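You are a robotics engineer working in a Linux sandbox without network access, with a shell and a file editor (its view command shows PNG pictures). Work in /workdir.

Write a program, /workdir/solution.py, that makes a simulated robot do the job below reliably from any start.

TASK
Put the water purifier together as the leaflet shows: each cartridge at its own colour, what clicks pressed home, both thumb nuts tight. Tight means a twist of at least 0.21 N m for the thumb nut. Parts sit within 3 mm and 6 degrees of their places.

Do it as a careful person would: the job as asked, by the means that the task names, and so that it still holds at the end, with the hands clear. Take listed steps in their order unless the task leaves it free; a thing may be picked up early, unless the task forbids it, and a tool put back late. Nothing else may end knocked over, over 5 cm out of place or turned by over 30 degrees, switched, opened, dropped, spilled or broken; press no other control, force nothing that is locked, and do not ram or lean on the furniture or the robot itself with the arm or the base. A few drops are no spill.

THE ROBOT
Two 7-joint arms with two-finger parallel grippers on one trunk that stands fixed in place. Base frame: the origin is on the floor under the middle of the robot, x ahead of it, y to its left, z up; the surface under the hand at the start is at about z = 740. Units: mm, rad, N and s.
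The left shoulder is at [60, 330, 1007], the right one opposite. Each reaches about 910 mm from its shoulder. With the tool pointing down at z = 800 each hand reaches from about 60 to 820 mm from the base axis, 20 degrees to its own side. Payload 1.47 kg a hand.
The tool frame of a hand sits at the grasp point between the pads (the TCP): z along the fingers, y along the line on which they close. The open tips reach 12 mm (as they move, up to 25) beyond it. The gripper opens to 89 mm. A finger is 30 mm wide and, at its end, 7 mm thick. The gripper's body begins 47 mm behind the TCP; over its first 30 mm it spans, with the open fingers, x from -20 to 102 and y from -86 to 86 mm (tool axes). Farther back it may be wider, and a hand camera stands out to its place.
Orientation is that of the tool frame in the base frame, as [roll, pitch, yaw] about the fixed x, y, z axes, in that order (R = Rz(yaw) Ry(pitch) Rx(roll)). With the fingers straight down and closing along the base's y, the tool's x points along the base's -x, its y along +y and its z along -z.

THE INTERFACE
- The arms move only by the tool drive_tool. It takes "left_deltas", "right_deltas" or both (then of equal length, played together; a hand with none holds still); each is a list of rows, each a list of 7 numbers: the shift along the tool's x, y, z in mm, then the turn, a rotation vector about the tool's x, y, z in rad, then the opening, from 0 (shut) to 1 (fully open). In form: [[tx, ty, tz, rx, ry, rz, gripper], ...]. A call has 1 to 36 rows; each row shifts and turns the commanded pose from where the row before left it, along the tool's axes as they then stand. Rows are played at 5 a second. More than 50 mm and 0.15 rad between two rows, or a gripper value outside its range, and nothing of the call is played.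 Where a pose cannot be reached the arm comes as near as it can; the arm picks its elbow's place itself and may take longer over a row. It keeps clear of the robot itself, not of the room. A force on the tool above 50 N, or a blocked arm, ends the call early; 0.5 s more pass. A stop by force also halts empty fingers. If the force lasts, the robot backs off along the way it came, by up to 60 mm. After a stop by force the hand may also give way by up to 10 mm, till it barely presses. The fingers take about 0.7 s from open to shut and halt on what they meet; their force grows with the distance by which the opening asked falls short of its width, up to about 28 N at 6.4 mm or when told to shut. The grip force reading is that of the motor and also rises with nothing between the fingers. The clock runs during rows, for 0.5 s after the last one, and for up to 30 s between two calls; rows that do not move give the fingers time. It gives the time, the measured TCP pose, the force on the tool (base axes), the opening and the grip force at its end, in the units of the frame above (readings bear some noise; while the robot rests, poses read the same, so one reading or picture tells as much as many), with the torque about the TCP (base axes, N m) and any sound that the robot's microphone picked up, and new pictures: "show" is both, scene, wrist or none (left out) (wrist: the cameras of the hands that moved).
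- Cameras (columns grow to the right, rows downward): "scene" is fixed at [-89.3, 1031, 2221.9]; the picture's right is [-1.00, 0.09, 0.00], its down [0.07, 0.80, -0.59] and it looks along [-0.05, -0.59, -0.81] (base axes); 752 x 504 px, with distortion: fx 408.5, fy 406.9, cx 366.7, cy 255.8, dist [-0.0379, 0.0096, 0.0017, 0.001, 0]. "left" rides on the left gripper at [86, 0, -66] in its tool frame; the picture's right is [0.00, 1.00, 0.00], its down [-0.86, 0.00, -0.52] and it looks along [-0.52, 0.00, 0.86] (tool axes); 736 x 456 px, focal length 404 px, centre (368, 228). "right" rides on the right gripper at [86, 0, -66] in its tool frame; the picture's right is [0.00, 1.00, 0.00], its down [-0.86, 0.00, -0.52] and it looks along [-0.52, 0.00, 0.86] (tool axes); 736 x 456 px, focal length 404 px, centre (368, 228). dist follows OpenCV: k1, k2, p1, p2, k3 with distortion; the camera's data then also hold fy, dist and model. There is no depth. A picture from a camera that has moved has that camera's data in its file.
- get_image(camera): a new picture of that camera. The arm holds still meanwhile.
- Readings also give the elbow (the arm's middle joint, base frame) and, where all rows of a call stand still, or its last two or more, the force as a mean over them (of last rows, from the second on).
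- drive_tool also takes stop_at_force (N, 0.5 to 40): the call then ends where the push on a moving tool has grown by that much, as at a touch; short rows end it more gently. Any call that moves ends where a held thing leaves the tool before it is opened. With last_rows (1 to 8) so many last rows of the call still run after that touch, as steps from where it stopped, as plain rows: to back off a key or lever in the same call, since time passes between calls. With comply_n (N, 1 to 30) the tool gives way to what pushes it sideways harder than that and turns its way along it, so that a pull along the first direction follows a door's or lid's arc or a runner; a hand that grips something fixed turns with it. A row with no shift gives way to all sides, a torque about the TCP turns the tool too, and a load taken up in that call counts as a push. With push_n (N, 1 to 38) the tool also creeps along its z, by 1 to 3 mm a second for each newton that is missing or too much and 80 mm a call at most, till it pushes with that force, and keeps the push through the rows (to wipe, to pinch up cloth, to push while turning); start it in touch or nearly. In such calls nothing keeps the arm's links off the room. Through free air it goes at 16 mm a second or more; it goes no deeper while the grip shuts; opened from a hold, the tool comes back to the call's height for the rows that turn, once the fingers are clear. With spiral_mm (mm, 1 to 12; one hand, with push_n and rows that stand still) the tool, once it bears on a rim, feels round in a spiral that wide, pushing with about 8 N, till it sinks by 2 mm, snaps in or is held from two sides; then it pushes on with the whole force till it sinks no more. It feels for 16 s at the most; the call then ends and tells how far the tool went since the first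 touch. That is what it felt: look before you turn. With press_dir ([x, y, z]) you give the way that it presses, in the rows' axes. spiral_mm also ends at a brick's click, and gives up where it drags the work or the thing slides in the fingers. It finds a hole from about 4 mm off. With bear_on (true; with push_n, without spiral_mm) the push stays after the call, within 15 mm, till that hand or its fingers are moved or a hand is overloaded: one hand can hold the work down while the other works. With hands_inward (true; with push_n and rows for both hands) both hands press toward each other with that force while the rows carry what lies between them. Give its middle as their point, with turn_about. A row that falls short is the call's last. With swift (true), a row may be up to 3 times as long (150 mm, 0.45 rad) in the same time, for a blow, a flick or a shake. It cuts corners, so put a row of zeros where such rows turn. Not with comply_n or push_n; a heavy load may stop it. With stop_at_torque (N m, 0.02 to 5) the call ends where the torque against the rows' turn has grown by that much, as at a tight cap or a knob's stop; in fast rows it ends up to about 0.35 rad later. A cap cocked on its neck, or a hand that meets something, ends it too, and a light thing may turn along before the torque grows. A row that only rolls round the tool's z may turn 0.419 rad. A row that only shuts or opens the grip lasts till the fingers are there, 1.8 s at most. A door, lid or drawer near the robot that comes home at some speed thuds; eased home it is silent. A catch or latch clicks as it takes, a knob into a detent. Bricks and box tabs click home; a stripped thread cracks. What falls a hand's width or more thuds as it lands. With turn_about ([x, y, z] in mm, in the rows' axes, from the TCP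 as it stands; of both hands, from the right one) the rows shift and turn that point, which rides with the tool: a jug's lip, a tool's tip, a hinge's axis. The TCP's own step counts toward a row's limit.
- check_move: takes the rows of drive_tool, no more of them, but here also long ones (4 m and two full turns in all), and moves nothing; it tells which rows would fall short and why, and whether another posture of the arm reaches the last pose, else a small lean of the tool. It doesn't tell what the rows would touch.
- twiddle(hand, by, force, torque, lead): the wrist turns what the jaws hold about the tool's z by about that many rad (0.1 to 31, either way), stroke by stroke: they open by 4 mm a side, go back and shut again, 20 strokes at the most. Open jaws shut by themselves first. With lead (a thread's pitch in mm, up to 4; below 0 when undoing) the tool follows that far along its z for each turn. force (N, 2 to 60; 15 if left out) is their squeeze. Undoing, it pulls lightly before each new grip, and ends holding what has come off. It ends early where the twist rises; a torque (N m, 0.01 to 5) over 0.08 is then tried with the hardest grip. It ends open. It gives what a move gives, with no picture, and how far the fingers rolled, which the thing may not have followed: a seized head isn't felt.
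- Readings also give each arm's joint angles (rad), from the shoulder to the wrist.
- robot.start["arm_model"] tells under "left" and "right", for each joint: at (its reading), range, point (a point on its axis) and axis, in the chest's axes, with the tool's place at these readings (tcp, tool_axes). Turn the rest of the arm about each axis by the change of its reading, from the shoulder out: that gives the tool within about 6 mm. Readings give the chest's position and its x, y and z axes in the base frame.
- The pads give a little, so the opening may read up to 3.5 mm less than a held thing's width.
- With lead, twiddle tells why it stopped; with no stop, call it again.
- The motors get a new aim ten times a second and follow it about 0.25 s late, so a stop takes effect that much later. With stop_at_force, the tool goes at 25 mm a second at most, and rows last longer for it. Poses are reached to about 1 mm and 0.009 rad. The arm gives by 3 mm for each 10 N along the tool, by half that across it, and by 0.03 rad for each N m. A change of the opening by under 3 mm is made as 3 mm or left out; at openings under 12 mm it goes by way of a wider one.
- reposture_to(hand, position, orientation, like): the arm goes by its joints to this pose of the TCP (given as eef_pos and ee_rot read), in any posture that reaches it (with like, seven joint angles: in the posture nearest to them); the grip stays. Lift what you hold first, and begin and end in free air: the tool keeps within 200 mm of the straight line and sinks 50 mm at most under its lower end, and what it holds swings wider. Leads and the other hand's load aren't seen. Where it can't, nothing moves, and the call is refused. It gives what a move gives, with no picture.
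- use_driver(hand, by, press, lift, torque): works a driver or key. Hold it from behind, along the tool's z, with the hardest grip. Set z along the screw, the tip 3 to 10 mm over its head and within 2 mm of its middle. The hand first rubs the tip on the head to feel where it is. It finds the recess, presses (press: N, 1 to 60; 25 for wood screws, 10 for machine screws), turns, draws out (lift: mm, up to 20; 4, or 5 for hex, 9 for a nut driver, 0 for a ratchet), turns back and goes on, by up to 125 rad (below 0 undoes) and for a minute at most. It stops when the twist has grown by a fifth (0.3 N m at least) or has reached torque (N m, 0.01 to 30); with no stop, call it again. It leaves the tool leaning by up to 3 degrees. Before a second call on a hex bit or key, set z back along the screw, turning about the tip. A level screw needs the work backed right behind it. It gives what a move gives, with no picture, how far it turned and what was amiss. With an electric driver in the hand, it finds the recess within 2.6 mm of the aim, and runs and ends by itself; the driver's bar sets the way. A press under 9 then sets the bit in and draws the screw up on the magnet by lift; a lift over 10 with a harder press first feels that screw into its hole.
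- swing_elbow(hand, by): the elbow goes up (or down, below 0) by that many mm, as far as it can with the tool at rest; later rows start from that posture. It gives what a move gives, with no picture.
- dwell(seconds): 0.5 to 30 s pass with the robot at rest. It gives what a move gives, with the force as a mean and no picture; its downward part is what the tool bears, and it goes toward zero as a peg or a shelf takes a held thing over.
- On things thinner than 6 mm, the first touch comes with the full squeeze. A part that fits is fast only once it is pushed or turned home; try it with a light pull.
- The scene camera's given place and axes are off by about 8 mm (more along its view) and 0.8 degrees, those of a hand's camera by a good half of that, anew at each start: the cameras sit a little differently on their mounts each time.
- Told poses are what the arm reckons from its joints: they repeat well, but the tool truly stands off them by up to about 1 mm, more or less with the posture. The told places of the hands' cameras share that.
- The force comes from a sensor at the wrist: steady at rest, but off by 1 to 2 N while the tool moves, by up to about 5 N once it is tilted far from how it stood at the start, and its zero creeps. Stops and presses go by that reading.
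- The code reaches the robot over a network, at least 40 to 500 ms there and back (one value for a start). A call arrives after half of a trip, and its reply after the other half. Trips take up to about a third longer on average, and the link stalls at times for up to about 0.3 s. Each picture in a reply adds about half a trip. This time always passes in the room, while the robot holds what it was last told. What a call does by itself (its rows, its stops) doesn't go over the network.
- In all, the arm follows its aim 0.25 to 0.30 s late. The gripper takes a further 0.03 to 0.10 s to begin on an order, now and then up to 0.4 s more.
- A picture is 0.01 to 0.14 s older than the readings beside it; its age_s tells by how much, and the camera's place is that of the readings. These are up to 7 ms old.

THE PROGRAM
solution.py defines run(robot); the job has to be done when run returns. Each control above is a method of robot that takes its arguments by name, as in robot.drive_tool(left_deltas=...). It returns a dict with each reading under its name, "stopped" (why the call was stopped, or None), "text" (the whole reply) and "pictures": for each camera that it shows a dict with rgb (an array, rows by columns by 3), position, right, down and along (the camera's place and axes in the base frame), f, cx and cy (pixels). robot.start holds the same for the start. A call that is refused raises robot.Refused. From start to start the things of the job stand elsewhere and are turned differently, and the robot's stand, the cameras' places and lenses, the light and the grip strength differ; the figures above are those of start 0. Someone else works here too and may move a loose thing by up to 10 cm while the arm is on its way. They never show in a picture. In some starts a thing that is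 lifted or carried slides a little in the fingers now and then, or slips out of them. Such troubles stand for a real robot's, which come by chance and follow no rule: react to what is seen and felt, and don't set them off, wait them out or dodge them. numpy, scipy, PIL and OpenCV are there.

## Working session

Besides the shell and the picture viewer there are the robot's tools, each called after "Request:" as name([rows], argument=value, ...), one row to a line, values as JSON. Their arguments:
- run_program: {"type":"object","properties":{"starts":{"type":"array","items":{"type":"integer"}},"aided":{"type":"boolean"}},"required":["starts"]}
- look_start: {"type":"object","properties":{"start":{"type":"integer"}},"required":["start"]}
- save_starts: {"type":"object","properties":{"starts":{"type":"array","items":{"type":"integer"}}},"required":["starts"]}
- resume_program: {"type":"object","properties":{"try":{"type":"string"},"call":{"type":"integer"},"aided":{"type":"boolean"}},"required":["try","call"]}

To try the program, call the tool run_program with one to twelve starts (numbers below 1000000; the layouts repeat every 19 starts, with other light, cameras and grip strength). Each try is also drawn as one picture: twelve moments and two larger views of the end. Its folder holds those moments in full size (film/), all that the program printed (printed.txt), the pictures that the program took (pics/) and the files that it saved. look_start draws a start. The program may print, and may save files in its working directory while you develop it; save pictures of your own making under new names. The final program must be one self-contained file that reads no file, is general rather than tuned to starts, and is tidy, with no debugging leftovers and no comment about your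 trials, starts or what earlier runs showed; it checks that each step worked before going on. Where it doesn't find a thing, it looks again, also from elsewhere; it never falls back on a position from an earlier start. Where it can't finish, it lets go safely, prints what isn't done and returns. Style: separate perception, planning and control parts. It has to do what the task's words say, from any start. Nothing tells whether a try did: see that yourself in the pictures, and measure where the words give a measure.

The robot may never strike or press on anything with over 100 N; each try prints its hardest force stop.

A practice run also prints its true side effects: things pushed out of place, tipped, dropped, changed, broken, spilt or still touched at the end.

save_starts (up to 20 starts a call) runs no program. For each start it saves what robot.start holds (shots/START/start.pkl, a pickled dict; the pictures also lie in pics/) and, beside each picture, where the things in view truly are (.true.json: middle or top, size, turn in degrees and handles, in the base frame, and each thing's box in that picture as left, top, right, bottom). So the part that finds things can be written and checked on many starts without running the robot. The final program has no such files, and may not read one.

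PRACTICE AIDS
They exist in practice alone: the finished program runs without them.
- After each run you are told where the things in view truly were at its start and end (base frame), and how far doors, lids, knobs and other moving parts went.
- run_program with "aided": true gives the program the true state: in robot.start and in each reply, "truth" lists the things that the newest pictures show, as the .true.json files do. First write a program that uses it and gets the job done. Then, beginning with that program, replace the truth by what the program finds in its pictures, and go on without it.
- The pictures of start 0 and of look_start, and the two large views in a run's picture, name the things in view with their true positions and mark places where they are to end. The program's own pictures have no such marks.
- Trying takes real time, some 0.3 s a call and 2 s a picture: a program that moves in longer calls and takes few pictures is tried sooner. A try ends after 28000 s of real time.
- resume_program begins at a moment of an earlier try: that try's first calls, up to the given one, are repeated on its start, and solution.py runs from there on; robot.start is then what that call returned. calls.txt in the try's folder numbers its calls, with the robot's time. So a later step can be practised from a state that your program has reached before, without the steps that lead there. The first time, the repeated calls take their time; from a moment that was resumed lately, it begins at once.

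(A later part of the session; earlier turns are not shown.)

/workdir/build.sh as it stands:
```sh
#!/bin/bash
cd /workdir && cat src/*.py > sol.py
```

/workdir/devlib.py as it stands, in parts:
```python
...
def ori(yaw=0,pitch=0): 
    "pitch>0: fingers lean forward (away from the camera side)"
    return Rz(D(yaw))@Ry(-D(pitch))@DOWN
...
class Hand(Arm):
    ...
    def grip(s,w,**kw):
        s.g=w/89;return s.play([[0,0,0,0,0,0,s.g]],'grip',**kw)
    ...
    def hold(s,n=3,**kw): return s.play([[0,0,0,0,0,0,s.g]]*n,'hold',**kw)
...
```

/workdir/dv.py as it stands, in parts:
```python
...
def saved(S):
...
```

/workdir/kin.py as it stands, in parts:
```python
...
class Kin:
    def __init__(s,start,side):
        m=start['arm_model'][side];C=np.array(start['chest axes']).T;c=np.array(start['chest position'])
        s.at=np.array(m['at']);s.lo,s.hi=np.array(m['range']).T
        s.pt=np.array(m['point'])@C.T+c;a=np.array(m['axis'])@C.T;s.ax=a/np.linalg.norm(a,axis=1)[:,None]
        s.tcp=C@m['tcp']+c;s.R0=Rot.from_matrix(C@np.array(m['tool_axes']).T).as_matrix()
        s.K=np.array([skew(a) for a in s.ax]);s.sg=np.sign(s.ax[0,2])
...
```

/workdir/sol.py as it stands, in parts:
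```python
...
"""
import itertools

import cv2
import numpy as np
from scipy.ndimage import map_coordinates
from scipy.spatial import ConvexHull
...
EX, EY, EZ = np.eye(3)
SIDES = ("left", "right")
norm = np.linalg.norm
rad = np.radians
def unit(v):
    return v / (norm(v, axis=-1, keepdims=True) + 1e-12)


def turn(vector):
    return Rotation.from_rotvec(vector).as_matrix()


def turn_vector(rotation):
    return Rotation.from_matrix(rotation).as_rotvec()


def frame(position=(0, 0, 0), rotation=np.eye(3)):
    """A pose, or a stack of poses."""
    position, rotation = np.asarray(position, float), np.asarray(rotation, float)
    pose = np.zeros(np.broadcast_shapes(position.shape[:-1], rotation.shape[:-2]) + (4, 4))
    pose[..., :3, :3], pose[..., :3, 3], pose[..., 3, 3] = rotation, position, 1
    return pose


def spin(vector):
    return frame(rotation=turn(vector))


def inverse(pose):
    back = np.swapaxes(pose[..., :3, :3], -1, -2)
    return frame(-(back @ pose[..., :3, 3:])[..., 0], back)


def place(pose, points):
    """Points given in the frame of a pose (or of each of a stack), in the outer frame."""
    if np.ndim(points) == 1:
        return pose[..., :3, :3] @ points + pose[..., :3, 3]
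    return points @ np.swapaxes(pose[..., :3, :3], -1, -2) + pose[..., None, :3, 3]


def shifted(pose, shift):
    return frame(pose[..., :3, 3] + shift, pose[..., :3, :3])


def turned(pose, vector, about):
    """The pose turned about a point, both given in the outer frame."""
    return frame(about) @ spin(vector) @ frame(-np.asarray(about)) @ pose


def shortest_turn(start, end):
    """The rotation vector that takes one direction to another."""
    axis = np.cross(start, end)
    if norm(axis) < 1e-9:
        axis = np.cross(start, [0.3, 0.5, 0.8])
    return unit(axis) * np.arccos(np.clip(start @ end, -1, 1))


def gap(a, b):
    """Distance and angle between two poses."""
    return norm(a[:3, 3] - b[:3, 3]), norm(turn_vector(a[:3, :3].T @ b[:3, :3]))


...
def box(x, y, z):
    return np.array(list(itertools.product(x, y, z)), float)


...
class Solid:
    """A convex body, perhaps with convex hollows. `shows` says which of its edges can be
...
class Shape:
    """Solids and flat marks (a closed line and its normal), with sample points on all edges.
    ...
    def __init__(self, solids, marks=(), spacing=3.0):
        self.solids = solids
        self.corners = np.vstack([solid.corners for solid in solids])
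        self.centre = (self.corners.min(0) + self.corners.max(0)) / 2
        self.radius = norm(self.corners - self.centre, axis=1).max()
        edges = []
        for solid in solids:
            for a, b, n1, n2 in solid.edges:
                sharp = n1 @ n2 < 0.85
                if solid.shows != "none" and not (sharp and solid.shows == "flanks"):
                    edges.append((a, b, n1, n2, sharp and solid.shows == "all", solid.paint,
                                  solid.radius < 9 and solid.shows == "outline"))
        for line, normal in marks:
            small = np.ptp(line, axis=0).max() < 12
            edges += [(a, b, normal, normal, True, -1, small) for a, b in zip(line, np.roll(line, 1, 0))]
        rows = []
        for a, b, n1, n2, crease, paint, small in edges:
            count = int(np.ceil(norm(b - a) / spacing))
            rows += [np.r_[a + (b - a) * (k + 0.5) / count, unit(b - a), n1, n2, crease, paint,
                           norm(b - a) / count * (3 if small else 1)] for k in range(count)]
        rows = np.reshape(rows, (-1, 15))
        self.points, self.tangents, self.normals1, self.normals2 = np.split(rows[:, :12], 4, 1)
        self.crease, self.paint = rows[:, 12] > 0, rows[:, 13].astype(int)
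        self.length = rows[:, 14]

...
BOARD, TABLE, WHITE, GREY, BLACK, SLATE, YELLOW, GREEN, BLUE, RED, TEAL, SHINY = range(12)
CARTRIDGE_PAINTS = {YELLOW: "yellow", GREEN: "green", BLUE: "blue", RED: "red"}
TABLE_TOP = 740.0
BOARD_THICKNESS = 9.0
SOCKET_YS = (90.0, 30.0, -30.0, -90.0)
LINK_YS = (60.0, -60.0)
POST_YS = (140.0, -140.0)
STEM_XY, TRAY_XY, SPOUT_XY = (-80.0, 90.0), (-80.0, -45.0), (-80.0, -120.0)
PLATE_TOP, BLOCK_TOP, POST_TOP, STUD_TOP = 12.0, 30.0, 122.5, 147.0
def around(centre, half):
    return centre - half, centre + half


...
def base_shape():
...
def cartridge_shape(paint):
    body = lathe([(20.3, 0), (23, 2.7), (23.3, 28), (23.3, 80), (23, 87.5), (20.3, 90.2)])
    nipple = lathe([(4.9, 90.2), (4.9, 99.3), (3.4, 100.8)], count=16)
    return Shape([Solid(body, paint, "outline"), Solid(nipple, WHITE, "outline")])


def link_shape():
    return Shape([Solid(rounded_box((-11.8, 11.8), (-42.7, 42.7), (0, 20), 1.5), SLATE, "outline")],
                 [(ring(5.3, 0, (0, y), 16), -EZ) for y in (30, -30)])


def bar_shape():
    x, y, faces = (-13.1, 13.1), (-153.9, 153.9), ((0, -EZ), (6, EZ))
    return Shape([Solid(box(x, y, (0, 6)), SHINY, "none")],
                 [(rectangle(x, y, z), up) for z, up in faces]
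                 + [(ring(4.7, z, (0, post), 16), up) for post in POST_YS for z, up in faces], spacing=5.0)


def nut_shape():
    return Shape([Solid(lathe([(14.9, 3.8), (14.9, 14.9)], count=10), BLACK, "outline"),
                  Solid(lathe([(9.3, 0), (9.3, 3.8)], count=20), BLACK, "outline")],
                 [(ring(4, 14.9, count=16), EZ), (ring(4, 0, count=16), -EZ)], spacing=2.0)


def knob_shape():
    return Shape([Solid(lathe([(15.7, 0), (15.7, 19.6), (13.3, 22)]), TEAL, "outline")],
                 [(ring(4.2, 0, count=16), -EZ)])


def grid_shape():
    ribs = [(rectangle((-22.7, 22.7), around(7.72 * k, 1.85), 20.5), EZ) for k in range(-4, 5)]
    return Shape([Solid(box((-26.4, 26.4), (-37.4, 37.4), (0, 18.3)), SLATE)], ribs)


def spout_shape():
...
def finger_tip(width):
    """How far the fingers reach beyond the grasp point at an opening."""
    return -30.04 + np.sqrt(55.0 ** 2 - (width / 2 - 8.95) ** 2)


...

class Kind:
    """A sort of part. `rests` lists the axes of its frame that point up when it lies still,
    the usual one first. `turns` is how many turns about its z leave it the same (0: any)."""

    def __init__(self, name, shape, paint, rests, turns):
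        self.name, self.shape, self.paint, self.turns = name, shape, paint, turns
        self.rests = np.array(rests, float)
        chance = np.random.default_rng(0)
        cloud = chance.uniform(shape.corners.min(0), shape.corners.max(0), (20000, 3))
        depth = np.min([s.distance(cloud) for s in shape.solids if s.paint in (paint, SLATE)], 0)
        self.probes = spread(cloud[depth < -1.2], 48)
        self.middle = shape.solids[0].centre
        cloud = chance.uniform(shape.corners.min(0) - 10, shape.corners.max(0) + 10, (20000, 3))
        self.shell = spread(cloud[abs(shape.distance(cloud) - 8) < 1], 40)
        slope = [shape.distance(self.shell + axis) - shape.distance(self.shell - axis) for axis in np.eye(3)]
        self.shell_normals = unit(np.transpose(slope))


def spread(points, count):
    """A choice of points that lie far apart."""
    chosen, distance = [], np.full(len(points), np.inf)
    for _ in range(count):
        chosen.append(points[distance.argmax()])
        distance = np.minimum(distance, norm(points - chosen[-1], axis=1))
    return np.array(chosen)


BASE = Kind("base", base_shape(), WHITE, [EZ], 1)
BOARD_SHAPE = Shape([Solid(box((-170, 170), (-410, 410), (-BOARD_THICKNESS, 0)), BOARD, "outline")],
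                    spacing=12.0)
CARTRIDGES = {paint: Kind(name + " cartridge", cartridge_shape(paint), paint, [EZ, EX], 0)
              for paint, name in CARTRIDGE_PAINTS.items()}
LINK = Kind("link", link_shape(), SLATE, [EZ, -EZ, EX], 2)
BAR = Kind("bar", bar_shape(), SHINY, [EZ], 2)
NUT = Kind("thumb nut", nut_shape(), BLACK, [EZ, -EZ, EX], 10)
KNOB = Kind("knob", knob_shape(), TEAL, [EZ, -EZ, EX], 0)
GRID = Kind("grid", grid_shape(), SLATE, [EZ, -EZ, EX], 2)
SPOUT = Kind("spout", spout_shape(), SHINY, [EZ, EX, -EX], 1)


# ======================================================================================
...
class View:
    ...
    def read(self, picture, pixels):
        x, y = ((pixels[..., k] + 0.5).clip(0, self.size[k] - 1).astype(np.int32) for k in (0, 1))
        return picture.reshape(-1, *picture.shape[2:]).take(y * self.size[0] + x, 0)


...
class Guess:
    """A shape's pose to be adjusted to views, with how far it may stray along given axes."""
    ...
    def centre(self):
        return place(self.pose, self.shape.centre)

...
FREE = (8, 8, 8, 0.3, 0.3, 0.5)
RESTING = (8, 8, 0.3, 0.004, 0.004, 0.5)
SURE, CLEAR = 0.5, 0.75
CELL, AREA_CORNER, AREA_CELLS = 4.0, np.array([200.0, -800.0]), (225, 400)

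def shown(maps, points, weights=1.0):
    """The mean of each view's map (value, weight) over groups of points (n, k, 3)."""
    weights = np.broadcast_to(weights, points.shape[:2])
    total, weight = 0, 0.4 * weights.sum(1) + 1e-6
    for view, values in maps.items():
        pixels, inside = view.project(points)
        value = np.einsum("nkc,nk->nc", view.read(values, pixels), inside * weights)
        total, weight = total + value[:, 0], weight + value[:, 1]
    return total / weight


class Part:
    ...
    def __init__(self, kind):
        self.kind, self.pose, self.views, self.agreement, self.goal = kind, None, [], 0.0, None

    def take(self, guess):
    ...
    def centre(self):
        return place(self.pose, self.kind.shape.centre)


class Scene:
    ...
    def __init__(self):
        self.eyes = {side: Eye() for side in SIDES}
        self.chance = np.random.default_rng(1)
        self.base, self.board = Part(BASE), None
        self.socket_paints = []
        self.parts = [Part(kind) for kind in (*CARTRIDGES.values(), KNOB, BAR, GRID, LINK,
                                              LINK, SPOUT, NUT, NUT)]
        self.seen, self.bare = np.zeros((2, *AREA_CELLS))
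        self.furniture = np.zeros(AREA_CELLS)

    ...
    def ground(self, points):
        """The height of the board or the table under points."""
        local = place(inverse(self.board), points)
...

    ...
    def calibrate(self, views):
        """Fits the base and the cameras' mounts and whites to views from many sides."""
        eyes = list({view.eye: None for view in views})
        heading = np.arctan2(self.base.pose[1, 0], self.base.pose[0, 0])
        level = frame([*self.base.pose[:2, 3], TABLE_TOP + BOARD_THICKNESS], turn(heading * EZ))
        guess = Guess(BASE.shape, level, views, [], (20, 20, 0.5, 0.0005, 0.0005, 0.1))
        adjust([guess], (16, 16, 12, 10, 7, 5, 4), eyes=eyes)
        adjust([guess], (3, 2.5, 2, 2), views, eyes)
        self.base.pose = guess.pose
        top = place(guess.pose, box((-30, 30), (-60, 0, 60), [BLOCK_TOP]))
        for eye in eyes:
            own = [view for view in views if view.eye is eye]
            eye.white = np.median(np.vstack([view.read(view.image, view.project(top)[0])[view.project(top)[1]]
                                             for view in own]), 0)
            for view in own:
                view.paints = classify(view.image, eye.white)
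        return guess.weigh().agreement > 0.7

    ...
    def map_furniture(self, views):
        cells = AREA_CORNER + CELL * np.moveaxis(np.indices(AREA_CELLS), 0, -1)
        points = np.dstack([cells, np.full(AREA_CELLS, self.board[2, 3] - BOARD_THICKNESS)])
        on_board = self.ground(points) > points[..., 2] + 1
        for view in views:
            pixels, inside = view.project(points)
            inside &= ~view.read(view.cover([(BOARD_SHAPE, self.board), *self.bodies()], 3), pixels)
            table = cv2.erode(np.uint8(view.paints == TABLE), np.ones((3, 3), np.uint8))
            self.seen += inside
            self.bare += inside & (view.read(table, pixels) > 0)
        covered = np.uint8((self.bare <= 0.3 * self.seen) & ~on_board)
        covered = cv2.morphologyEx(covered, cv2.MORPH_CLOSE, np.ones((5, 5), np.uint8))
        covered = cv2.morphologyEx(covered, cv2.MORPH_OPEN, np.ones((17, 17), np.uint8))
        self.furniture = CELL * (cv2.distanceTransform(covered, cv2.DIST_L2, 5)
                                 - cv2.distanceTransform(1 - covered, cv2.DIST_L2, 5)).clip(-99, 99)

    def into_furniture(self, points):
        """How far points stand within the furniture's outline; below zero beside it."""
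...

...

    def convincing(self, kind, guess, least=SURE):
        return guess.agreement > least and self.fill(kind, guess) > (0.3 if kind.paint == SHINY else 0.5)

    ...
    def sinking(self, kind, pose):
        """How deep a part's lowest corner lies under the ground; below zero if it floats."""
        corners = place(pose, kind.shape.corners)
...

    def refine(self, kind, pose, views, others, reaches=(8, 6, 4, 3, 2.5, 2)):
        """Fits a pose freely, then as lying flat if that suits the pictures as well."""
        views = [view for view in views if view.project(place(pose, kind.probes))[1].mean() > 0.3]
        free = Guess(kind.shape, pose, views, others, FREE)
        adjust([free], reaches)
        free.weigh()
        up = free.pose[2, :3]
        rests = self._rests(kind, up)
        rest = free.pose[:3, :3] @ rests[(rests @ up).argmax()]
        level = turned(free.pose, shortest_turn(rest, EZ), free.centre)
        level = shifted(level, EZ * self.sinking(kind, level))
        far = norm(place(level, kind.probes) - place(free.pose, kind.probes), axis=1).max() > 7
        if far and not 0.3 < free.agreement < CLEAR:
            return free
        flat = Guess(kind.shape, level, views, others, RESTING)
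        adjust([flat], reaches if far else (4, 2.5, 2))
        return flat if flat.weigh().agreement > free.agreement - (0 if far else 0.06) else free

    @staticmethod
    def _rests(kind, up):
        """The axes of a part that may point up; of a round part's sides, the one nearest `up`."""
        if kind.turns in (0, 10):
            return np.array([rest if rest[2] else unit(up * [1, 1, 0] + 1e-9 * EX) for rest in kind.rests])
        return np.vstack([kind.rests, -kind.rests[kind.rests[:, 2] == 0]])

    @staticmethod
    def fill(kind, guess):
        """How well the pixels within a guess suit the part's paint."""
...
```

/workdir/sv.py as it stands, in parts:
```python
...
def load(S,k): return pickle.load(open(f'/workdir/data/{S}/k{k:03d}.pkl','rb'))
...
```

View /workdir/v/a.png

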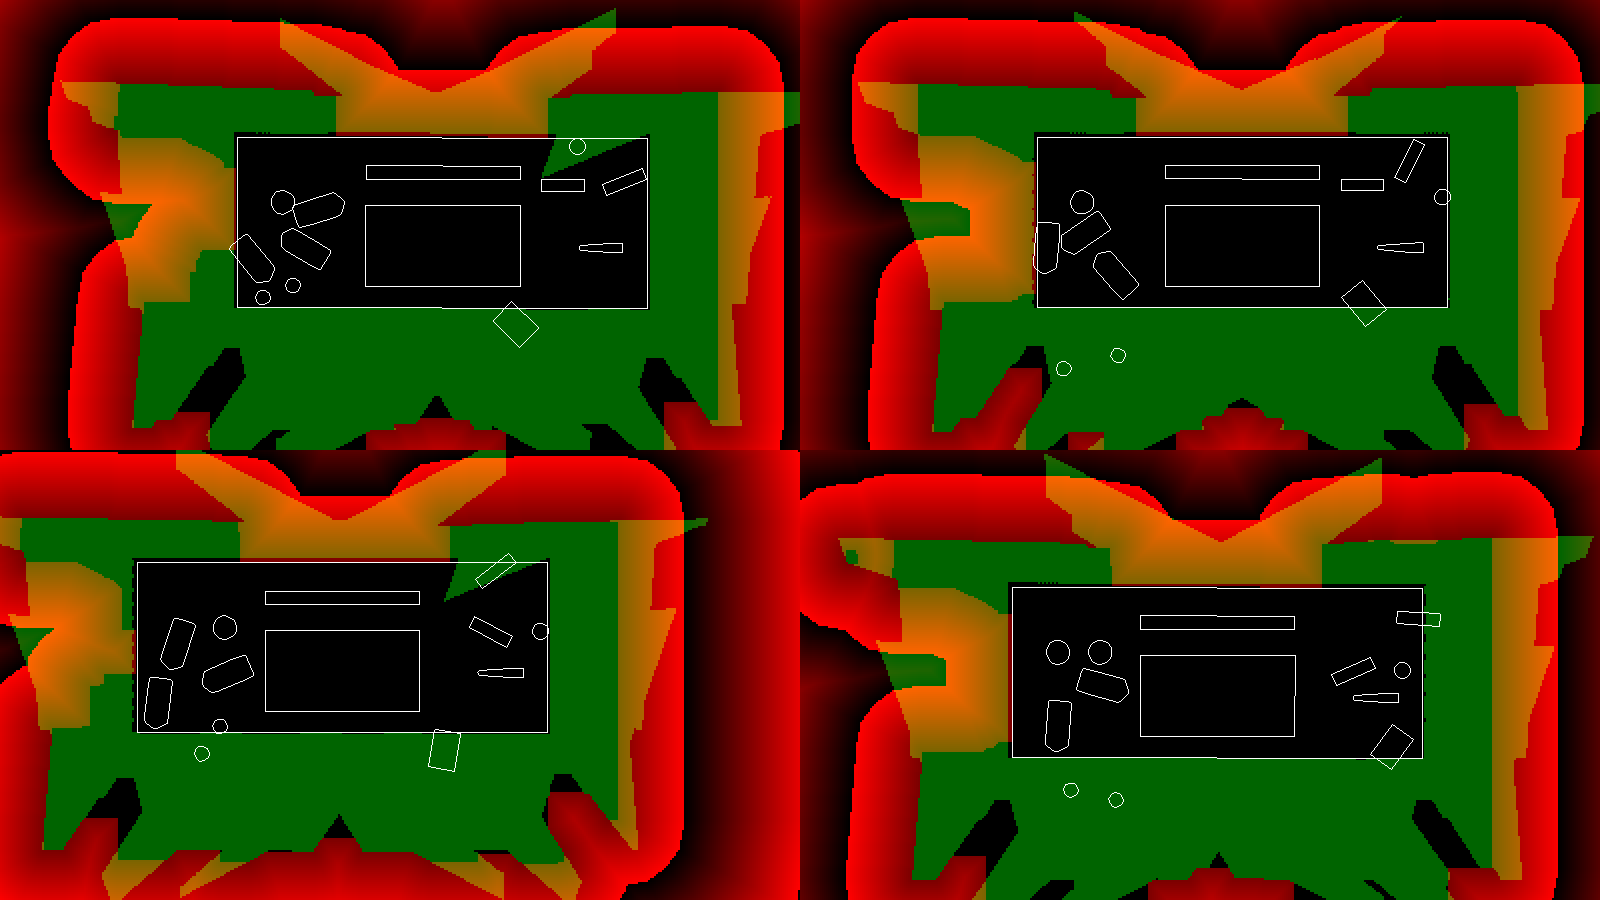

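```bash
cd /workdir && python - <<'E'
s=open('src/a_geometry.py').read()
s=s.replace("import itertools\n","import functools\nimport itertools\n").replace("from scipy.ndimage import map_coordinates","from scipy.ndimage import distance_transform_edt, map_coordinates")
s=s.replace('''        self.centre = (self.corners.min(0) + self.corners.max(0)) / 2
        self.radius = norm(self.corners - self.centre, axis=1).max()
        edges = []''','''        self.centre = (self.corners.min(0) + self.corners.max(0)) / 2
        self.half = self.corners.max(0) - self.centre
        self.radius = norm(self.corners - self.centre, axis=1).max()
        edges = []''')
open('src/a_geometry.py','w').write(s)

s=open('src/b_kit.py').read()
a=s.index("class Kind:");
s=s[:a]+'''class Kind:
    """A sort of part. `rests` lists the axes of its frame that point up when it lies still,
    the usual one first. `turns` is how many turns about its z leave it the same (0: any)."""

    def __init__(self, name, shape, paint, rests, turns):
        self.name, self.shape, self.paint, self.turns = name, shape, paint, turns
        self.rests = np.array(rests, float)
        chance = np.random.default_rng(0)
        cloud = chance.uniform(shape.corners.min(0), shape.corners.max(0), (20000, 3))
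        depth = np.min([s.distance(cloud) for s in shape.solids if s.paint in (paint, SLATE)], 0)
        self.probes = spread(cloud[depth < -1.2], 48)
        self.middle = shape.solids[0].centre
        self.skin = spread(np.vstack([shape.corners, shape.points]), 70)
        cloud = chance.uniform(shape.corners.min(0) - 10, shape.corners.max(0) + 10, (20000, 3))
        self.shell = spread(cloud[abs(shape.distance(cloud) - 8) < 1], 40)
        slope = [shape.distance(self.shell + axis) - shape.distance(self.shell - axis) for axis in np.eye(3)]
        self.shell_normals = unit(np.transpose(slope))


def spread(points, count):
    """A choice of points that lie far apart."""
    chosen, distance = [], np.full(len(points), np.inf)
    for _ in range(count):
        chosen.append(points[distance.argmax()])
        distance = np.minimum(distance, norm(points - chosen[-1], axis=1))
    return np.array(chosen)


BASE = Kind("base", base_shape(), WHITE, [EZ], 1)
CARTRIDGES = {paint: Kind(name + " cartridge", cartridge_shape(paint), paint, [EZ, EX], 0)
              for paint, name in CARTRIDGE_PAINTS.items()}
LINK = Kind("link", link_shape(), SLATE, [EZ, -EZ, EX, EY], 2)
BAR = Kind("bar", bar_shape(), SHINY, [EZ], 2)
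NUT = Kind("thumb nut", nut_shape(), BLACK, [EZ, -EZ, EX], 0)
KNOB = Kind("knob", knob_shape(), TEAL, [EZ, -EZ, EX], 0)
GRID = Kind("grid", grid_shape(), SLATE, [EZ, -EZ, EX], 2)
SPOUT = Kind("spout", spout_shape(), SHINY, [EZ, EX], 1)

BOARD_SHAPE = Shape([Solid(box((-170, 170), (-410, 410), (-BOARD_THICKNESS, 0)), BOARD, "outline")],
                    spacing=12.0)
SPOUT_HOLDER = Shape([Solid(box((-14.5, 14.5), (-17.5, 17.5), (0, 14)), shows="none")])
BAR_BLOCKS = Shape([Solid(box((-18, 18), around(y, 7), (-12, 0)), shows="none") for y in (-75, 75)])


class Slot:
    """A place on the base for a part. The part meets its rim `lead` mm above home."""

    def __init__(self, kind, position, lead, clicks):
        self.kind, self.home, self.lead, self.clicks = kind, frame(position), lead, clicks
        self.part, self.tight = None, False


def leaflet(socket_paints):
    """The steps of the leaflet in their order, each a list of slots."""
    return [[Slot(CARTRIDGES[paint], (0, y, PLATE_TOP), 18, True) for paint, y in zip(socket_paints, SOCKET_YS)],
            [Slot(LINK, (0, y, 102), 11, True) for y in LINK_YS],
            [Slot(BAR, (0, 0, POST_TOP), STUD_TOP - POST_TOP, False)],
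            [Slot(NUT, (0, y, 128), STUD_TOP - 128, False) for y in POST_YS],
            [Slot(KNOB, (*STEM_XY, 18), 12, True), Slot(GRID, (*TRAY_XY, PLATE_TOP), 7, False)],
            [Slot(SPOUT, (*SPOUT_XY, PLATE_TOP), 14, True)]]
'''
open('src/b_kit.py','w').write(s)

s=open('src/d_scene.py').read()
s=s.replace("if kind.turns in (0, 10):","if not kind.turns:")
s=s.replace('''        covered = np.uint8((self.bare <= 0.3 * self.seen) & ~on_board)
''','''        nearest = distance_transform_edt((self.seen == 0) | on_board, return_distances=False, return_indices=True)
        covered = np.uint8((self.bare <= 0.3 * self.seen)[tuple(nearest)] & ~on_board)
''')
s=s.replace('''        level = shifted(level, EZ * self.sinking(kind, level))
''','''        raised = kind is BAR and self.sinking(kind, level) < -6
        level = shifted(level, EZ * self.sinking(kind, level) * (not raised))
''')
s=s.replace("flat = Guess(kind.shape, level, views, others, RESTING)","flat = Guess(kind.shape, level, views, others, LEVEL if raised else RESTING)")
s=s.replace("RESTING = (8, 8, 0.3, 0.004, 0.004, 0.5)\n","LEVEL = (8, 8, 8, 0.004, 0.004, 0.5)\nRESTING = (8, 8, 0.3, 0.004, 0.004, 0.5)\n")
s=s.replace('''        self.kind, self.pose, self.views, self.agreement, self.goal = kind, None, [], 0.0, None
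''','''        self.kind, self.pose, self.views, self.agreement, self.slot = kind, None, [], 0.0, None
''')
s=s.replace('''        self.socket_paints = []
''','''        self.socket_paints, self.stands = [], []
''')
s=s.replace('''    def convincing(''','''    def note_stands(self):
        """Notes the holder in which the spout stands and the blocks on which the bar lies."""
        for part in self.parts:
            if part.pose is not None and abs(part.pose[2, 2]) > 0.95:
                level = frame(part.pose[:3, 3], turn(heading(part.pose) * EZ))
                if part.kind is SPOUT:
                    level[2, 3] = self.ground(level[:3, 3])
                    self.stands.append((SPOUT_HOLDER, level))
                elif part.kind is BAR:
                    level[2, 3] = part.centre[2] - 3
                    self.stands.append((BAR_BLOCKS, level))

    def convincing(''')
s=s.replace('''        heading = np.arctan2(self.base.pose[1, 0], self.base.pose[0, 0])
        level = frame([*self.base.pose[:2, 3], TABLE_TOP + BOARD_THICKNESS], turn(heading * EZ))
''','''        level = frame([*self.base.pose[:2, 3], TABLE_TOP + BOARD_THICKNESS], turn(heading(self.base.pose) * EZ))
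''')
open('src/d_scene.py','w').write(s)
s=open('src/a_geometry.py').read()
s=s.replace('''def gap(a, b):''','''def heading(pose):
    return np.arctan2(pose[1, 0], pose[0, 0])


def backed(tool, distance):
    """A tool's pose drawn back along its fingers."""
    return tool @ frame(-distance * EZ)


def gap(a, b):''')
open('src/a_geometry.py','w').write(s)
E
cat > src/e_plan.py <<'E'


# ======================================================================================
# Planning
# ======================================================================================

FULL_OPENING = 89.0
LOOK_BACK = 55.0
MOST_LEAN = rad(62)


class Arm:
    """The kinematics of one arm, for stacks of postures."""

    def __init__(self, start, side):
        model = start["arm_model"][side]
        chest = frame(start["chest position"], Rotation.from_matrix(np.transpose(start["chest axes"])).as_matrix())
        self.zero, (self.low, self.high) = np.array(model["at"]), np.transpose(model["range"])
        self.pivots = place(chest, np.array(model["point"]))
        self.axes = unit(np.array(model["axis"]) @ chest[:3, :3].T)
        self.tool = chest @ frame(model["tcp"], Rotation.from_matrix(np.transpose(model["tool_axes"])).as_matrix())
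        self.shoulder = self.pivots[0]
        self.span = norm(self.pivots[3] - self.shoulder) + norm(self.pivots[5] - self.pivots[3])

    def chain(self, joints):
        """The tool's poses, and the joints' pivots and axes."""
        rotation, shift = np.tile(np.eye(3), (len(joints), 1, 1)), np.zeros((len(joints), 3))
        pivots, axes = np.empty((2, len(joints), 7, 3))
        for k, (pivot, axis) in enumerate(zip(self.pivots, self.axes)):
            pivots[:, k], axes[:, k] = rotation @ pivot + shift, rotation @ axis
            cross, angle = np.cross(np.eye(3), axis), (joints[:, k] - self.zero[k])[:, None, None]
            rotation = rotation @ (np.eye(3) + np.sin(angle) * cross + (1 - np.cos(angle)) * (cross @ cross))
            shift = pivots[:, k] - rotation @ pivot
        return frame(shift, rotation) @ self.tool, pivots, axes

    def solve(self, joints, poses, rounds=8, tidy=0.0):
        """The postures nearest to the given ones that reach poses, and whether they do."""
        for count in range(rounds):
            tools, pivots, axes = self.chain(joints)
            rest = poses[..., :3, :3] @ np.swapaxes(tools[:, :3, :3], 1, 2)
            error = np.c_[(poses[..., :3, 3] - tools[:, :3, 3]) / 300, turn_vector(rest)]
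            slopes = np.concatenate([np.cross(axes, tools[:, None, :3, 3] - pivots) / 300, axes], 2)
            jacobian = np.swapaxes(slopes, 1, 2)
            wish = -tidy * (count < rounds - 5) * (joints * np.eye(7)[2])[..., None]
            change = (wish + slopes @ np.linalg.solve(jacobian @ slopes + 5e-4 * np.eye(6),
                                                      error[..., None] - jacobian @ wish))[..., 0]
            change *= np.minimum(1, 0.4 / (abs(change).max(1, keepdims=True) + 1e-9))
            joints = np.clip(joints + change, self.low + 0.05, self.high - 0.05)
        return joints, norm(error, axis=1) * 300 < 0.6

    def posture(self, poses):
        """The elbow-up postures that reach poses, and whether they do."""
        wrist = place(poses, -250 * EZ) - self.shoulder
        bearing = np.arctan2(wrist[:, 1], wrist[:, 0])
        yaw = np.arctan2(-poses[:, 0, 1] - poses[:, 1, 0], poses[:, 1, 1] - poses[:, 0, 0])
        joints, sense = np.tile([0, 0.5, 0, 1.5, 0, 1.2, 0], (len(poses), 1)), np.sign(self.axes[0, 2])
        joints[:, 0], joints[:, 6] = sense * bearing, sense * (bearing - yaw) % (2 * np.pi) - np.pi
        return self.solve(joints, poses, 24, 0.3)

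    def stretch(self, joints):
        """How far the wrist is from its greatest distance to the shoulder."""
        return self.span - norm(self.chain(joints)[1][:, 5] - self.shoulder, axis=1)

    def strain(self, joints):
        """A cost for being near the end of the reach or of a joint's range."""
        slack = np.minimum(joints - self.low, self.high - joints).min(1)
        return ((30 - self.stretch(joints)).clip(0) / 16) ** 2 + ((0.4 - slack).clip(0) / 0.14) ** 2

    def forearm(self, joints):
        """Balls (x, y, z, radius) round the forearm and wrist."""
        pivots = self.chain(joints)[1]
        share = np.linspace(0.25, 1, 4)[:, None]
        centres = pivots[:, None, 3] * (1 - share) + pivots[:, None, 5] * share
        return np.dstack([centres, np.full(centres.shape[:2], 52.0)])


def balls(radius, centres):
    return np.c_[centres, np.full(len(centres), radius)]


def carried(poses, body):
    """Balls given in the frame of poses, in the outer frame."""
    centres = place(poses, body[:, :3])
    return np.concatenate([centres, np.broadcast_to(body[:, 3:], (*centres.shape[:-1], 1))], -1)


HOUSING = np.vstack([balls(6, box((-14, 14), np.linspace(-47, 47, 9), [-53])),
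                     *[balls(r, box([0], np.linspace(r - 53, 53 - r, 4), [z]))
                       for r, z in ((22, -69), (27, -92), (31, -116), (35, -142))],
                     balls(14, box([-41], (-22, 0, 22), (-92, -108))),
                     balls(10, box((73, 94), (-5, 5), (-73, -88))),
                     balls(13, np.linspace((36, 0, -115), (66, 0, -92), 3)),
                     balls(45, box([0], [0], (-175, -210, -245)))])


@functools.lru_cache(None)
def hand_balls(opening, width):
    """Balls round a hand at an opening, with its tips as far out as when shut to a width."""
    half, tip = opening / 2, finger_tip(width)
    elbow = np.array([0, np.interp(opening, (0, 27, 49, 89), (46, 57, 65, 79)),
                      np.interp(opening, (0, 27, 49, 89), (-46, -48, -54, -68))])
    finger = np.vstack([balls(0, box((-15.5, 15.5), (half, half + 7), [tip])),
                        balls(0, box((-8.5, 8.5), [half + 14.5], [tip - 7])),
                        balls(3.5, box((-12, -4, 4, 12), [half + 3.5], tip - 3.5 - 8 * np.arange(5))),
                        balls(7.2, box([0], [half + 7.3], tip - 14 - 8 * np.arange(5))),
                        balls(7, box((-7, 7), [half + 9], np.linspace(tip - 47, -50, 3))),
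                        balls(7, np.linspace((0, half + 12, tip - 47), elbow, 4)[1:]),
                        balls(7, np.linspace(elbow, (0, 50, -100), 4)[1:-1])])
    return np.vstack([finger, finger * (1, -1, 1, 1), HOUSING])


def clearance(body, things, most):
    """How far each of a stack of ball sets (n, k, 4) stays from shapes at given poses."""
    room = np.full(body.shape[:2], float(most))
    for shape, pose in things:
        low = body[..., 2] - body[..., 3] < place(pose, shape.corners)[:, 2].max() + most
        local, radii = place(inverse(pose), body[low][:, :3]), body[low][:, 3]
        near = (abs(local - shape.centre) < shape.half + (radii + most)[:, None]).all(1)
        low[low] = near
        room[low] = np.minimum(room[low], shape.distance(local[near]) - radii[near])
    return room.min(1)


class Room:
    """What a hand may run into, leaving out the given parts."""

    def __init__(self, scene, *but):
        self.scene = scene
        parts = [part for part in scene.parts if part.pose is not None and part not in but]
        self.loose = [(part.kind.shape, part.pose) for part in parts if part.slot is None]
        self.firm = [(part.kind.shape, part.pose) for part in parts if part.slot is not None]
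        self.firm += [(BASE.shape, scene.base.pose), *scene.stands]

    def above_ground(self, body):
        table = (body[..., 2] - body[..., 3]).min(1) - self.scene.board[2, 3] + BOARD_THICKNESS
        return np.minimum(table, clearance(body, [(BOARD_SHAPE, self.scene.board)], 40))

    def beside_furniture(self, body):
        """Furniture is taken to be as high as a basket at its edge, and to rise inward."""
        depth = self.scene.into_furniture(body[..., :3])
        top = TABLE_TOP + np.maximum(85 + 0.35 * depth, 1.4 * depth).clip(85, 275)
        return (np.maximum(-depth, body[..., 2] - top) - body[..., 3]).min(1)

    def free(self, body, most):
        return np.min([self.above_ground(body), self.beside_furniture(body),
                       clearance(body, self.firm + self.loose, most)], 0)

    def crowding(self, body):
        """A cost for coming near things. Loose ones may be brushed aside if need be."""
        cost = np.where(self.above_ground(body) < 1.5, np.inf, 0)
        for distance, least in ((lambda b: clearance(b, self.firm, 6), 0),
                                (lambda b: clearance(b, self.loose, 6), -12),
                                (lambda b: self.beside_furniture(b) + 4, -8)):
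            left = np.isfinite(cost)
            room = distance(body[left])
            cost[left] += np.where(room < least, np.inf, 0.25 * (6 - room).clip(0) + (room < 0) * (5 - room))
        return cost


# ---- Grips

def holds(kind):
    """The ways to take a part: closing axis, width, the way down, the point to pinch,
    how far the fingers may go past that point, and a cost."""
    if kind is LINK:
        return [(EX, 23.6, s * EZ, (0, y, 10), 7, abs(y) / 12) for s in (1, -1) for y in (0, -22, 22)] + [
            (EZ, 20, EX, (0, 0, 10), 8.8, 0), (EY, 85.4, EX, (0, 0, 10), 8.8, 3),
            (EX, 23.6, EY, (0, -8, 10), 10, 0), (EZ, 20, EY, (0, -8, 10), 10, 0)]
    if kind is BAR:
        return [(EX, 26.2, -EZ, (0, 0, 3), past, cost) for past, cost in ((9.5, 0), (1.2, 3))]
    if kind is NUT:
        return [(EX, 29, down, (0, 0, 9), past - less, less / 2) for less in (0, 3)
                for down, past in ((-EZ, 6), (EZ, 3.5), (EY, 11))] + [(EZ, 14.9, EY, (0, 0, 7.5), 11, 1)]
    if kind is KNOB:
        return [(EX, 31.4, down, (0, 0, 11), past - less, less / 3) for less in (0, 4)
                for down, past in ((-EZ, 7), (EZ, 8), (EY, 12))]
    if kind is GRID:
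        return [(closing, width, down, (0, 0, 10), past, cost) for closing, width in ((EY, 74.8), (EX, 52.8))
                for down, past, cost in ((-EZ, 0, 0), (-EZ, 6.5, 0.5), (EZ, 7, 0))] + [
            (EY, 74.8, EX, (0, 0, 9), 8, 0), (EZ, 20.5, EX, (0, 0, 10), 8, 1)]
    if kind is SPOUT:
        return [(EX, 9.2, -EZ, (0, 3, 83), 8, 0)] + [(EY, 23.6, s * EX, (0, 0, 28), 6, 1) for s in (1, -1)]
    return [(EX, 46.6, -EZ, (0, 0, 66), 10, 0)] + [
        (EX, 46.6, EY, (0, 0, z), past, cost + more) for z, cost in ((68, 0), (48, 0.7), (25, 2))
        for past, more in ((19.5, 0), (11, 2))]


def tool_on(hold, lean, roll):
    """The tool's pose in a part's frame for a hold, leaning about and across the closing axis."""
    closing, width, down, point, past, _ = hold
    across = np.cross(closing, down)
    rotation = turn(roll * across) @ turn(lean * closing) @ np.c_[across, closing, down]
    tip, half = finger_tip(width), width / 2 + 11
    deepest = (box((-15.5, 15.5), (-half, half), [tip]) @ rotation.T @ down).max()
    pinch = rotation @ (np.clip(-20 * np.sin(lean), -8, 8), 0, tip - 8)
    return frame(point - pinch + (pinch @ down + past - deepest) * down, rotation)


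class Grip:
    """The tool's pose in a part's frame as it closes, and once the part has settled in it."""

    def __init__(self, kind, hold, lean, roll, flip):
        flip = spin(flip * EZ)
        self.pose, self.settled = tool_on(hold, lean, roll) @ flip, tool_on(hold, lean, roll) @ flip
        if roll:
            across = np.cross(hold[0], hold[2])
            self.settled = turned(self.pose, -roll / 2 * across, hold[3])
        self.width, self.cost = hold[1], hold[5] + 10 * abs(roll)
        self.exact = not roll or (kind is BAR and abs(roll) < rad(15))
        self.opening = min(self.width + 8, FULL_OPENING)


@functools.lru_cache(None)
def grips_of(kind):
    grips = [Grip(kind, hold, rad(lean), rad(roll), flip) for hold in holds(kind)
             for lean in (0, 10, -10, 20, -20, 32, -32, 45, -45, 58, -58) for flip in (0, np.pi)
             for roll in ((0, 12, -12, 24, -24) if kind.turns else (0,))]
    room = clearance(carried(np.array([g.pose for g in grips]), HOUSING), [(kind.shape, frame())], 6)
    return [grip for grip, distance in zip(grips, room) if distance > 4]


def likenesses(kind, pose):
    """All poses in which a part fills the same space."""
    count = kind.turns or 24
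    first = 0 if kind.turns or abs(pose[2, 2]) > 0.999 else np.arctan2(-pose[2, 0], pose[2, 1])
    poses = pose @ spin((first + np.arange(count) * 2 * np.pi / count)[:, None] * EZ)
    return np.concatenate([poses, poses @ turned(frame(), np.pi * EY, kind.middle)]) if kind is BAR else poses


class Station:
    """Where a hand takes or leaves a part: the part's pose, the tool's and the arm's."""

    def __init__(self, pose, tool, joints, cost):
        self.pose, self.tool, self.joints, self.cost = pose, tool, joints, cost


class Move:
    """One carry of a part, to its slot or (with no slot) to a free spot on the table."""

    def __init__(self, part, side, grip, pick, drop, slot):
        self.part, self.side, self.grip, self.pick, self.drop, self.slot = part, side, grip, pick, drop, slot
        self.cost = grip.cost + pick.cost + drop.cost


class Planner:
    DETOUR = 4.0

    def __init__(self, scene, start):
        self.scene, self.arms = scene, {side: Arm(start, side) for side in SIDES}
        self.failures = []

    def stations(self, room, grips, poses, rise, lean_cost, picking=False, sides=SIDES, costs=0.0):
        """For each side and grip, the best station among those at the given poses of a part.
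        The hand has to be able to draw back from there, and to go up by `rise`."""
        relations = np.array([grip.pose if picking else grip.settled for grip in grips])
        tools = poses[None] @ relations[:, None]
        lean = np.arccos(-tools[..., 2, 2].clip(-1, 1))
        cost = np.where(lean < MOST_LEAN, lean_cost * (lean / rad(45)) ** 2 + costs, np.inf)
        for sizes in {(grip.opening, grip.width) for grip in grips}:
            alike = np.array([(grip.opening, grip.width) == sizes for grip in grips])[:, None]
            worst = np.zeros(cost.shape)
            for way in (tools, backed(tools, 25), backed(tools, LOOK_BACK), shifted(tools, rise * EZ)):
                left = alike & np.isfinite(cost + worst)
                worst[left] = np.maximum(worst[left], room.crowding(carried(way[left], hand_balls(*sizes))))
            cost += worst
        found = {}
        for side in sides:
            arm = self.arms[side]
            near = norm(place(tools, -247 * EZ) - arm.shoulder, axis=-1) < arm.span + 80
            rows, columns = np.nonzero(np.isfinite(cost) & near)
            if not len(rows):
                continue
            chosen = tools[rows, columns]
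            joints, reached = arm.posture(chosen)
            strain = arm.strain(joints)
            for way in (backed(chosen, LOOK_BACK), shifted(chosen, rise * EZ)):
                others, also = arm.solve(joints, way)
                reached, strain = reached & also, np.maximum(strain, arm.strain(others))
            total = cost[rows, columns] + strain + room.crowding(arm.forearm(joints))
            for failed_side, failed in self.failures:
                total += 3 * (failed_side == side) * (norm(chosen[:, :3, 3] - failed[:3, 3], axis=1) < 25) * (
                    norm(chosen[:, :3, :3] - failed[:3, :3], axis=(1, 2)) < 0.6)
            for k in np.argsort(-total):
                if reached[k] and np.isfinite(total[k]):
                    found[side, grips[rows[k]]] = Station(poses[columns[k]], chosen[k], joints[k], total[k])
        return found

    def picks(self, part):
        found = self.stations(Room(self.scene, part), grips_of(part.kind),
                              likenesses(part.kind, part.pose), 25, 0.8, picking=True)
        return dict(sorted(found.items(), key=lambda item: item[0][1].cost + item[1].cost))

    def plan(self, part, slots):
        """The best next move of a part toward one of the slots, or None."""
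        picks, room, moves = self.picks(part), Room(self.scene, part), []
        if not picks:
            return None
        exact = list({grip: None for _, grip in picks if grip.exact})
        for slot in slots if exact else ():
            goal = self.scene.base.pose @ slot.home
            drops = self.stations(room, exact, likenesses(part.kind, goal), slot.lead + 14, 2.0)
            moves += [Move(part, *key, picks[key], drops[key], slot) for key in drops if key in picks]
        (_, grip), pick = next(iter(picks.items()))
        if not moves or min(move.cost for move in moves) > grip.cost + pick.cost + self.DETOUR:
            moves += self.detours(part, dict(list(picks.items())[:80]))
        return min(moves, key=lambda move: move.cost, default=None)

    def detours(self, part, picks):
        """Moves to a free spot that both arms reach, with the part as nearly upright as can be."""
        kind, room, moves = part.kind, Room(self.scene, part), []
        grips, spots = list({grip: None for _, grip in picks}), self.free_spots(room, kind)
        already = norm(spots[:, :2] - part.centre[:2], axis=1).min() < 30
        for rest in sorted(rests_of(kind, EY), key=lambda rest: -rest[2]):
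            if rest[2] < part.pose[2, 2] - 0.3 or (rest[2] < 1 and moves and rest[2] < moves[0].drop.pose[2, 2] - 0.3):
                break
            yaws = turn(np.arange(0, 2 * np.pi, np.pi / 8)[:, None] * EZ) @ turn(shortest_turn(rest, EZ))
            lowest = (kind.shape.corners @ rest).min()
            poses = np.concatenate([frame(spot - (yaws @ kind.shape.centre) * (1, 1, 0) + (height - lowest) * EZ, yaws)
                                    for spot in spots for height in (0, 7)])
            costs = 2.0 * (np.arange(len(poses)) // len(yaws) % 2) + 0.7 * (poses[:, 0, 2] + (rest[2] < 1))
            costs += self.DETOUR * (2 - rest[2]) + 8 * (already and rest[2] < part.pose[2, 2] + 0.3)
            drops = self.stations(room, grips, poses, 25, 0.6, sides={side for side, _ in picks}, costs=costs)
            moves += [Move(part, *key, picks[key], drops[key], None) for key in drops if key in picks]
        return moves

    def free_spots(self, room, kind, count=2):
        """Bare places on the table in easy reach of both arms."""
        scene = self.scene
        spots = box(np.arange(340, 561, 20), np.arange(-240, 241, 20), [scene.board[2, 3] - BOARD_THICKNESS])
        body = balls(0, spots + 8 * EZ)[:, None]
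        size = min(kind.shape.radius, 60)
        reach = np.array([norm((spots - arm.shoulder)[:, :2], axis=1) for arm in self.arms.values()])
        merit = (clearance(body, room.firm + room.loose, 130) - 0.15 * abs(reach - 500).sum(0)
                 - scene.into_furniture(spots).clip(-110, None)
                 - 100 * (clearance(body - (0, 0, 4, 0), [(BOARD_SHAPE, scene.board)], 99) < size + 25))
        chosen = []
        for _ in range(count):
            chosen.append(spots[merit.argmax()])
            merit = merit - 50 * (norm(spots - chosen[-1], axis=1) < 70)
        return np.array(chosen)

    def route(self, side, joints, target, posture, body, room, out, into):
        """A way from a posture to a target pose: a straight leg along `out`, swings by the
        joints, and a straight leg against `into`. Gives the corners as (pose, posture)."""
        arm = self.arms[side]

        def corners(joints, tool, way):
            inward = unit((arm.shoulder - tool[:3, 3]) * (1, 1, 0))
            shifts = np.array([along * way + up * EZ + pull * inward for along, up, pull in
                               ((0, 0, 0), (25, 0, 0), (50, 0, 0), (80, 0, 0), (120, 0, 0), (170, 0, 0),
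                                (30, 50, 0), (50, 110, 0), (0, 5, 40), (30, 0, 40), (70, 0, 50),
                                (110, 0, 70), (160, 0, 90), (60, 170, 110))])
            postures, good = np.tile(joints, (len(shifts), 1)), np.ones(len(shifts), bool)
            least = min(free(postures[:1])[0] - 1.5, 6)
            for share in np.linspace(1 / 8, 1, 8):
                postures, reached = arm.solve(postures, shifted(tool, share * shifts), 6)
                good &= reached & (free(postures) > least)
            good[0] = True
            return [(norm(s), shifted(tool, s), q, distance)
                    for s, q, distance, ok in zip(shifts, postures, free(postures), good) if ok]

        def free(postures):
            return np.minimum(room.free(carried(arm.chain(postures)[0], body), 30),
                              room.free(arm.forearm(postures), 30))

        @functools.lru_cache(None)
        def swing(first, second):
            postures = np.linspace(first, second, int(abs(np.subtract(first, second)).max() / 0.04) + 2)
            tools = arm.chain(postures)[0][:, :3, 3]
            astray = norm(tools - np.linspace(tools[0], tools[-1], len(tools)), axis=1).max() > 170
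            sunk = tools[:, 2].min() < tools[[0, -1], 2].min() - 35
            return -np.inf if astray or sunk else free(postures).min()

        start = arm.chain(np.array([joints]))[0][0]
        pairs = sorted(itertools.product(corners(joints, start, out), corners(posture, target, into)),
                       key=lambda pair: pair[0][0] + pair[1][0])
        for margin, humps in ((22, [0]), (22, [60, 140]), (10, [0, 60, 140]), (3, [0, 60, 140])):
            for (_, first, leave, room1), (_, last, arrive, room2) in pairs:
                for hump in humps if min(room1, room2) >= margin else ():
                    way = [(first, leave), (last, arrive)]
                    if hump:
                        middle = (leave + arrive)[None] / 2
                        over = arm.chain(middle)[0][0]
                        over[:3, 3] = (first[:3, 3] + last[:3, 3]) / 2 + hump * EZ
                        middle, reached = arm.solve(middle, over)
                        if not reached[0]:
                            continue
                        way.insert(1, (over, middle[0]))
                    if all(swing(tuple(a[1]), tuple(b[1])) >= margin for a, b in zip(way, way[1:])):
                        return way
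        return None


def viewpoint(target, yaw, tilt, distance):
    """The tool's pose from which its camera sees a point, looking `tilt` off straight down."""
    rotation = turn(yaw * EZ) @ turn((np.pi + CAMERA_SLANT - tilt) * EY)
    camera = rotation @ CAMERA_PLACE
    return frame(target - camera - distance * rotation @ turn(-CAMERA_SLANT * EY) @ EZ, rotation)
E
python - <<'E'
s=open('/workdir/src/d_scene.py').read()
a=s.index("    @staticmethod\n    def _rests");b=s.index("    @staticmethod\n    def fill")
s=s[:a]+s[b:]
s=s.replace("self._rests(","rests_of(")
s=s.replace('''def shown(maps''','''def rests_of(kind, up):
    """The axes of a part that may point up; of a round part's sides, the one nearest `up`."""
    if not kind.turns:
        return np.array([rest if rest[2] else unit(up * [1, 1, 0] + 1e-9 * EX) for rest in kind.rests])
    return np.vstack([kind.rests, -kind.rests[kind.rests[:, 2] == 0]])


def shown(maps''')
open('/workdir/src/d_scene.py','w').write(s)
s=open('/workdir/src/e_plan.py').read()
s=s.replace("MOST_LEAN = rad(62)\n","MOST_LEAN = rad(62)\nCAMERA_PLACE, CAMERA_SLANT = np.array([86.0, 0.0, -66.0]), rad(31.2)\n")
open('/workdir/src/e_plan.py','w').write(s)
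E
./build.sh; cat > p1.py <<'E'
from dv import *
start=pickle.load(open('/workdir/shots/6/start.pkl','rb'))
def lean(t): return round(np.degrees(np.arccos(-t[2,2].clip(-1,1))))
def camup(t): return '^' if t[2,0]>.05 else 'v' if t[2,0]<-.05 else '-'
for S in map(int,sys.argv[1:]):
    sc,V=saved(S);sc.note_stands();pl=Planner(sc,start);t0=time.time();print('START',S,sc.base.pose[:2,3])
    for step in leaflet(sc.socket_paints):
        for n in range(12):
            todo=[s for s in step if s.part is None]
            if not todo: break
            t=time.time()
            mv=[pl.plan(p,[s for s in todo if s.kind is p.kind]) for p in sc.parts if p.slot is None and any(s.kind is p.kind for s in todo)]
            mv=[m for m in mv if m]
            if not mv: print('  NO PLAN',[s.kind.name for s in todo]);break
            m=min(mv,key=lambda m:m.cost)
            print(f'  {m.part.kind.name[:10]:10} {m.side[0]} {"goal " if m.slot else "stage"} cost {m.grip.cost:.1f}+{m.pick.cost:.1f}+{m.drop.cost:.1f} lean {lean(m.pick.tool)}{camup(m.pick.tool)} {lean(m.drop.tool)}{camup(m.drop.tool)} up {m.drop.pose[2,2]:.1f} {m.drop.pose[:3,3] if not m.slot else ""} t{time.time()-t:.1f}',flush=True)
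            m.part.pose=m.drop.pose
            if m.slot: m.slot.part=m.part;m.part.slot=m.slot
    print('  total',round(time.time()-t0))
E
export OMP_NUM_THREADS=1; python -c "
from sol import *
from devlib import ori
np.set_printoptions(precision=3,suppress=True)
R=ori(180+90,35-31.2);print(np.array([600,0,749])-R@np.array([-.518,0,.855])*300-R@np.array([86,0,-66.]),R)
print(viewpoint(np.array([600,0,749.]),rad(270),rad(35),300))
"; python p1.py 19 26
```

```text
[600.     81.873 934.482] [[ 0.     1.    -0.   ]
 [ 0.998 -0.    -0.066]
 [-0.066  0.    -0.998]]
[[  0.      1.     -0.    600.   ]
 [  0.998  -0.     -0.066  81.888]
 [ -0.066   0.     -0.998 934.59 ]
 [  0.      0.      0.      1.   ]]
START 19 [644.67 -85.84]
  yellow car l goal  cost 0.0+0.0+0.0 lean 0- 0- up 1.0  t2.2
  blue cartr r goal  cost 0.0+1.3+1.0 lean 58^ 32v up 1.0  t1.4
  green cart l stage cost 0.7+0.4+5.0 lean 32v 58^ up 1.0 [400.   20.  739.8] t0.8
  green cart r goal  cost 0.0+0.0+0.0 lean 0- 0- up 1.0  t1.2
  NO PLAN ['red cartridge']
  link       r goal  cost 0.0+0.0+0.1 lean 10v 10v up 1.0  t1.0
  link       r goal  cost 0.0+0.0+0.2 lean 10v 10v up 1.0  t0.4
  bar        r goal  cost 0.0+0.9+1.0 lean 32v 32v up 1.0  t0.3
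  thumb nut  l goal  cost 0.0+0.0+0.2 lean 0- 0- up 1.0  t2.4
  thumb nut  r goal  cost 0.0+0.0+0.2 lean 10^ 10^ up 1.0  t0.9
  grid       l goal  cost 0.0+0.0+0.8 lean 6^ 0- up 1.0  t1.9
  knob       r goal  cost 0.0+0.2+0.9 lean 20^ 20^ up 1.0  t1.1
  spout      r goal  cost 0.0+0.0+0.0 lean 0- 0- up 1.0  t0.2
  total 14
START 26 [645.26 -85.02]
  yellow car l goal  cost 0.0+0.0+0.0 lean 0- 0- up 1.0  t1.7
  green cart l goal  cost 0.0+0.8+3.2 lean 45^ 45v up 1.0  t1.2
  red cartri l goal  cost 2.0+0.5+3.5 lean 35^ 58v up 1.0  t0.4
  NO PLAN ['blue cartridge']
  link       r goal  cost 0.0+0.0+0.1 lean 10^ 10^ up 1.0  t0.8
  link       r goal  cost 0.0+0.0+0.2 lean 10v 10v up 1.0  t0.3
  bar        r goal  cost 0.0+1.2+1.0 lean 32v 32v up 1.0  t0.2
  thumb nut  r goal  cost 0.0+0.0+0.2 lean 0- 0- up 1.0  t2.4
  thumb nut  l goal  cost 0.0+0.0+0.2 lean 0- 0- up 1.0  t1.0
  knob       r goal  cost 0.0+0.0+0.5 lean 0- 0- up 1.0  t1.8
  grid       r goal  cost 0.0+0.0+0.8 lean 10v 10v up 1.0  t0.6
  spout      r goal  cost 0.0+0.0+0.0 lean 3v 0- up 1.0  t0.1
  total 11
```

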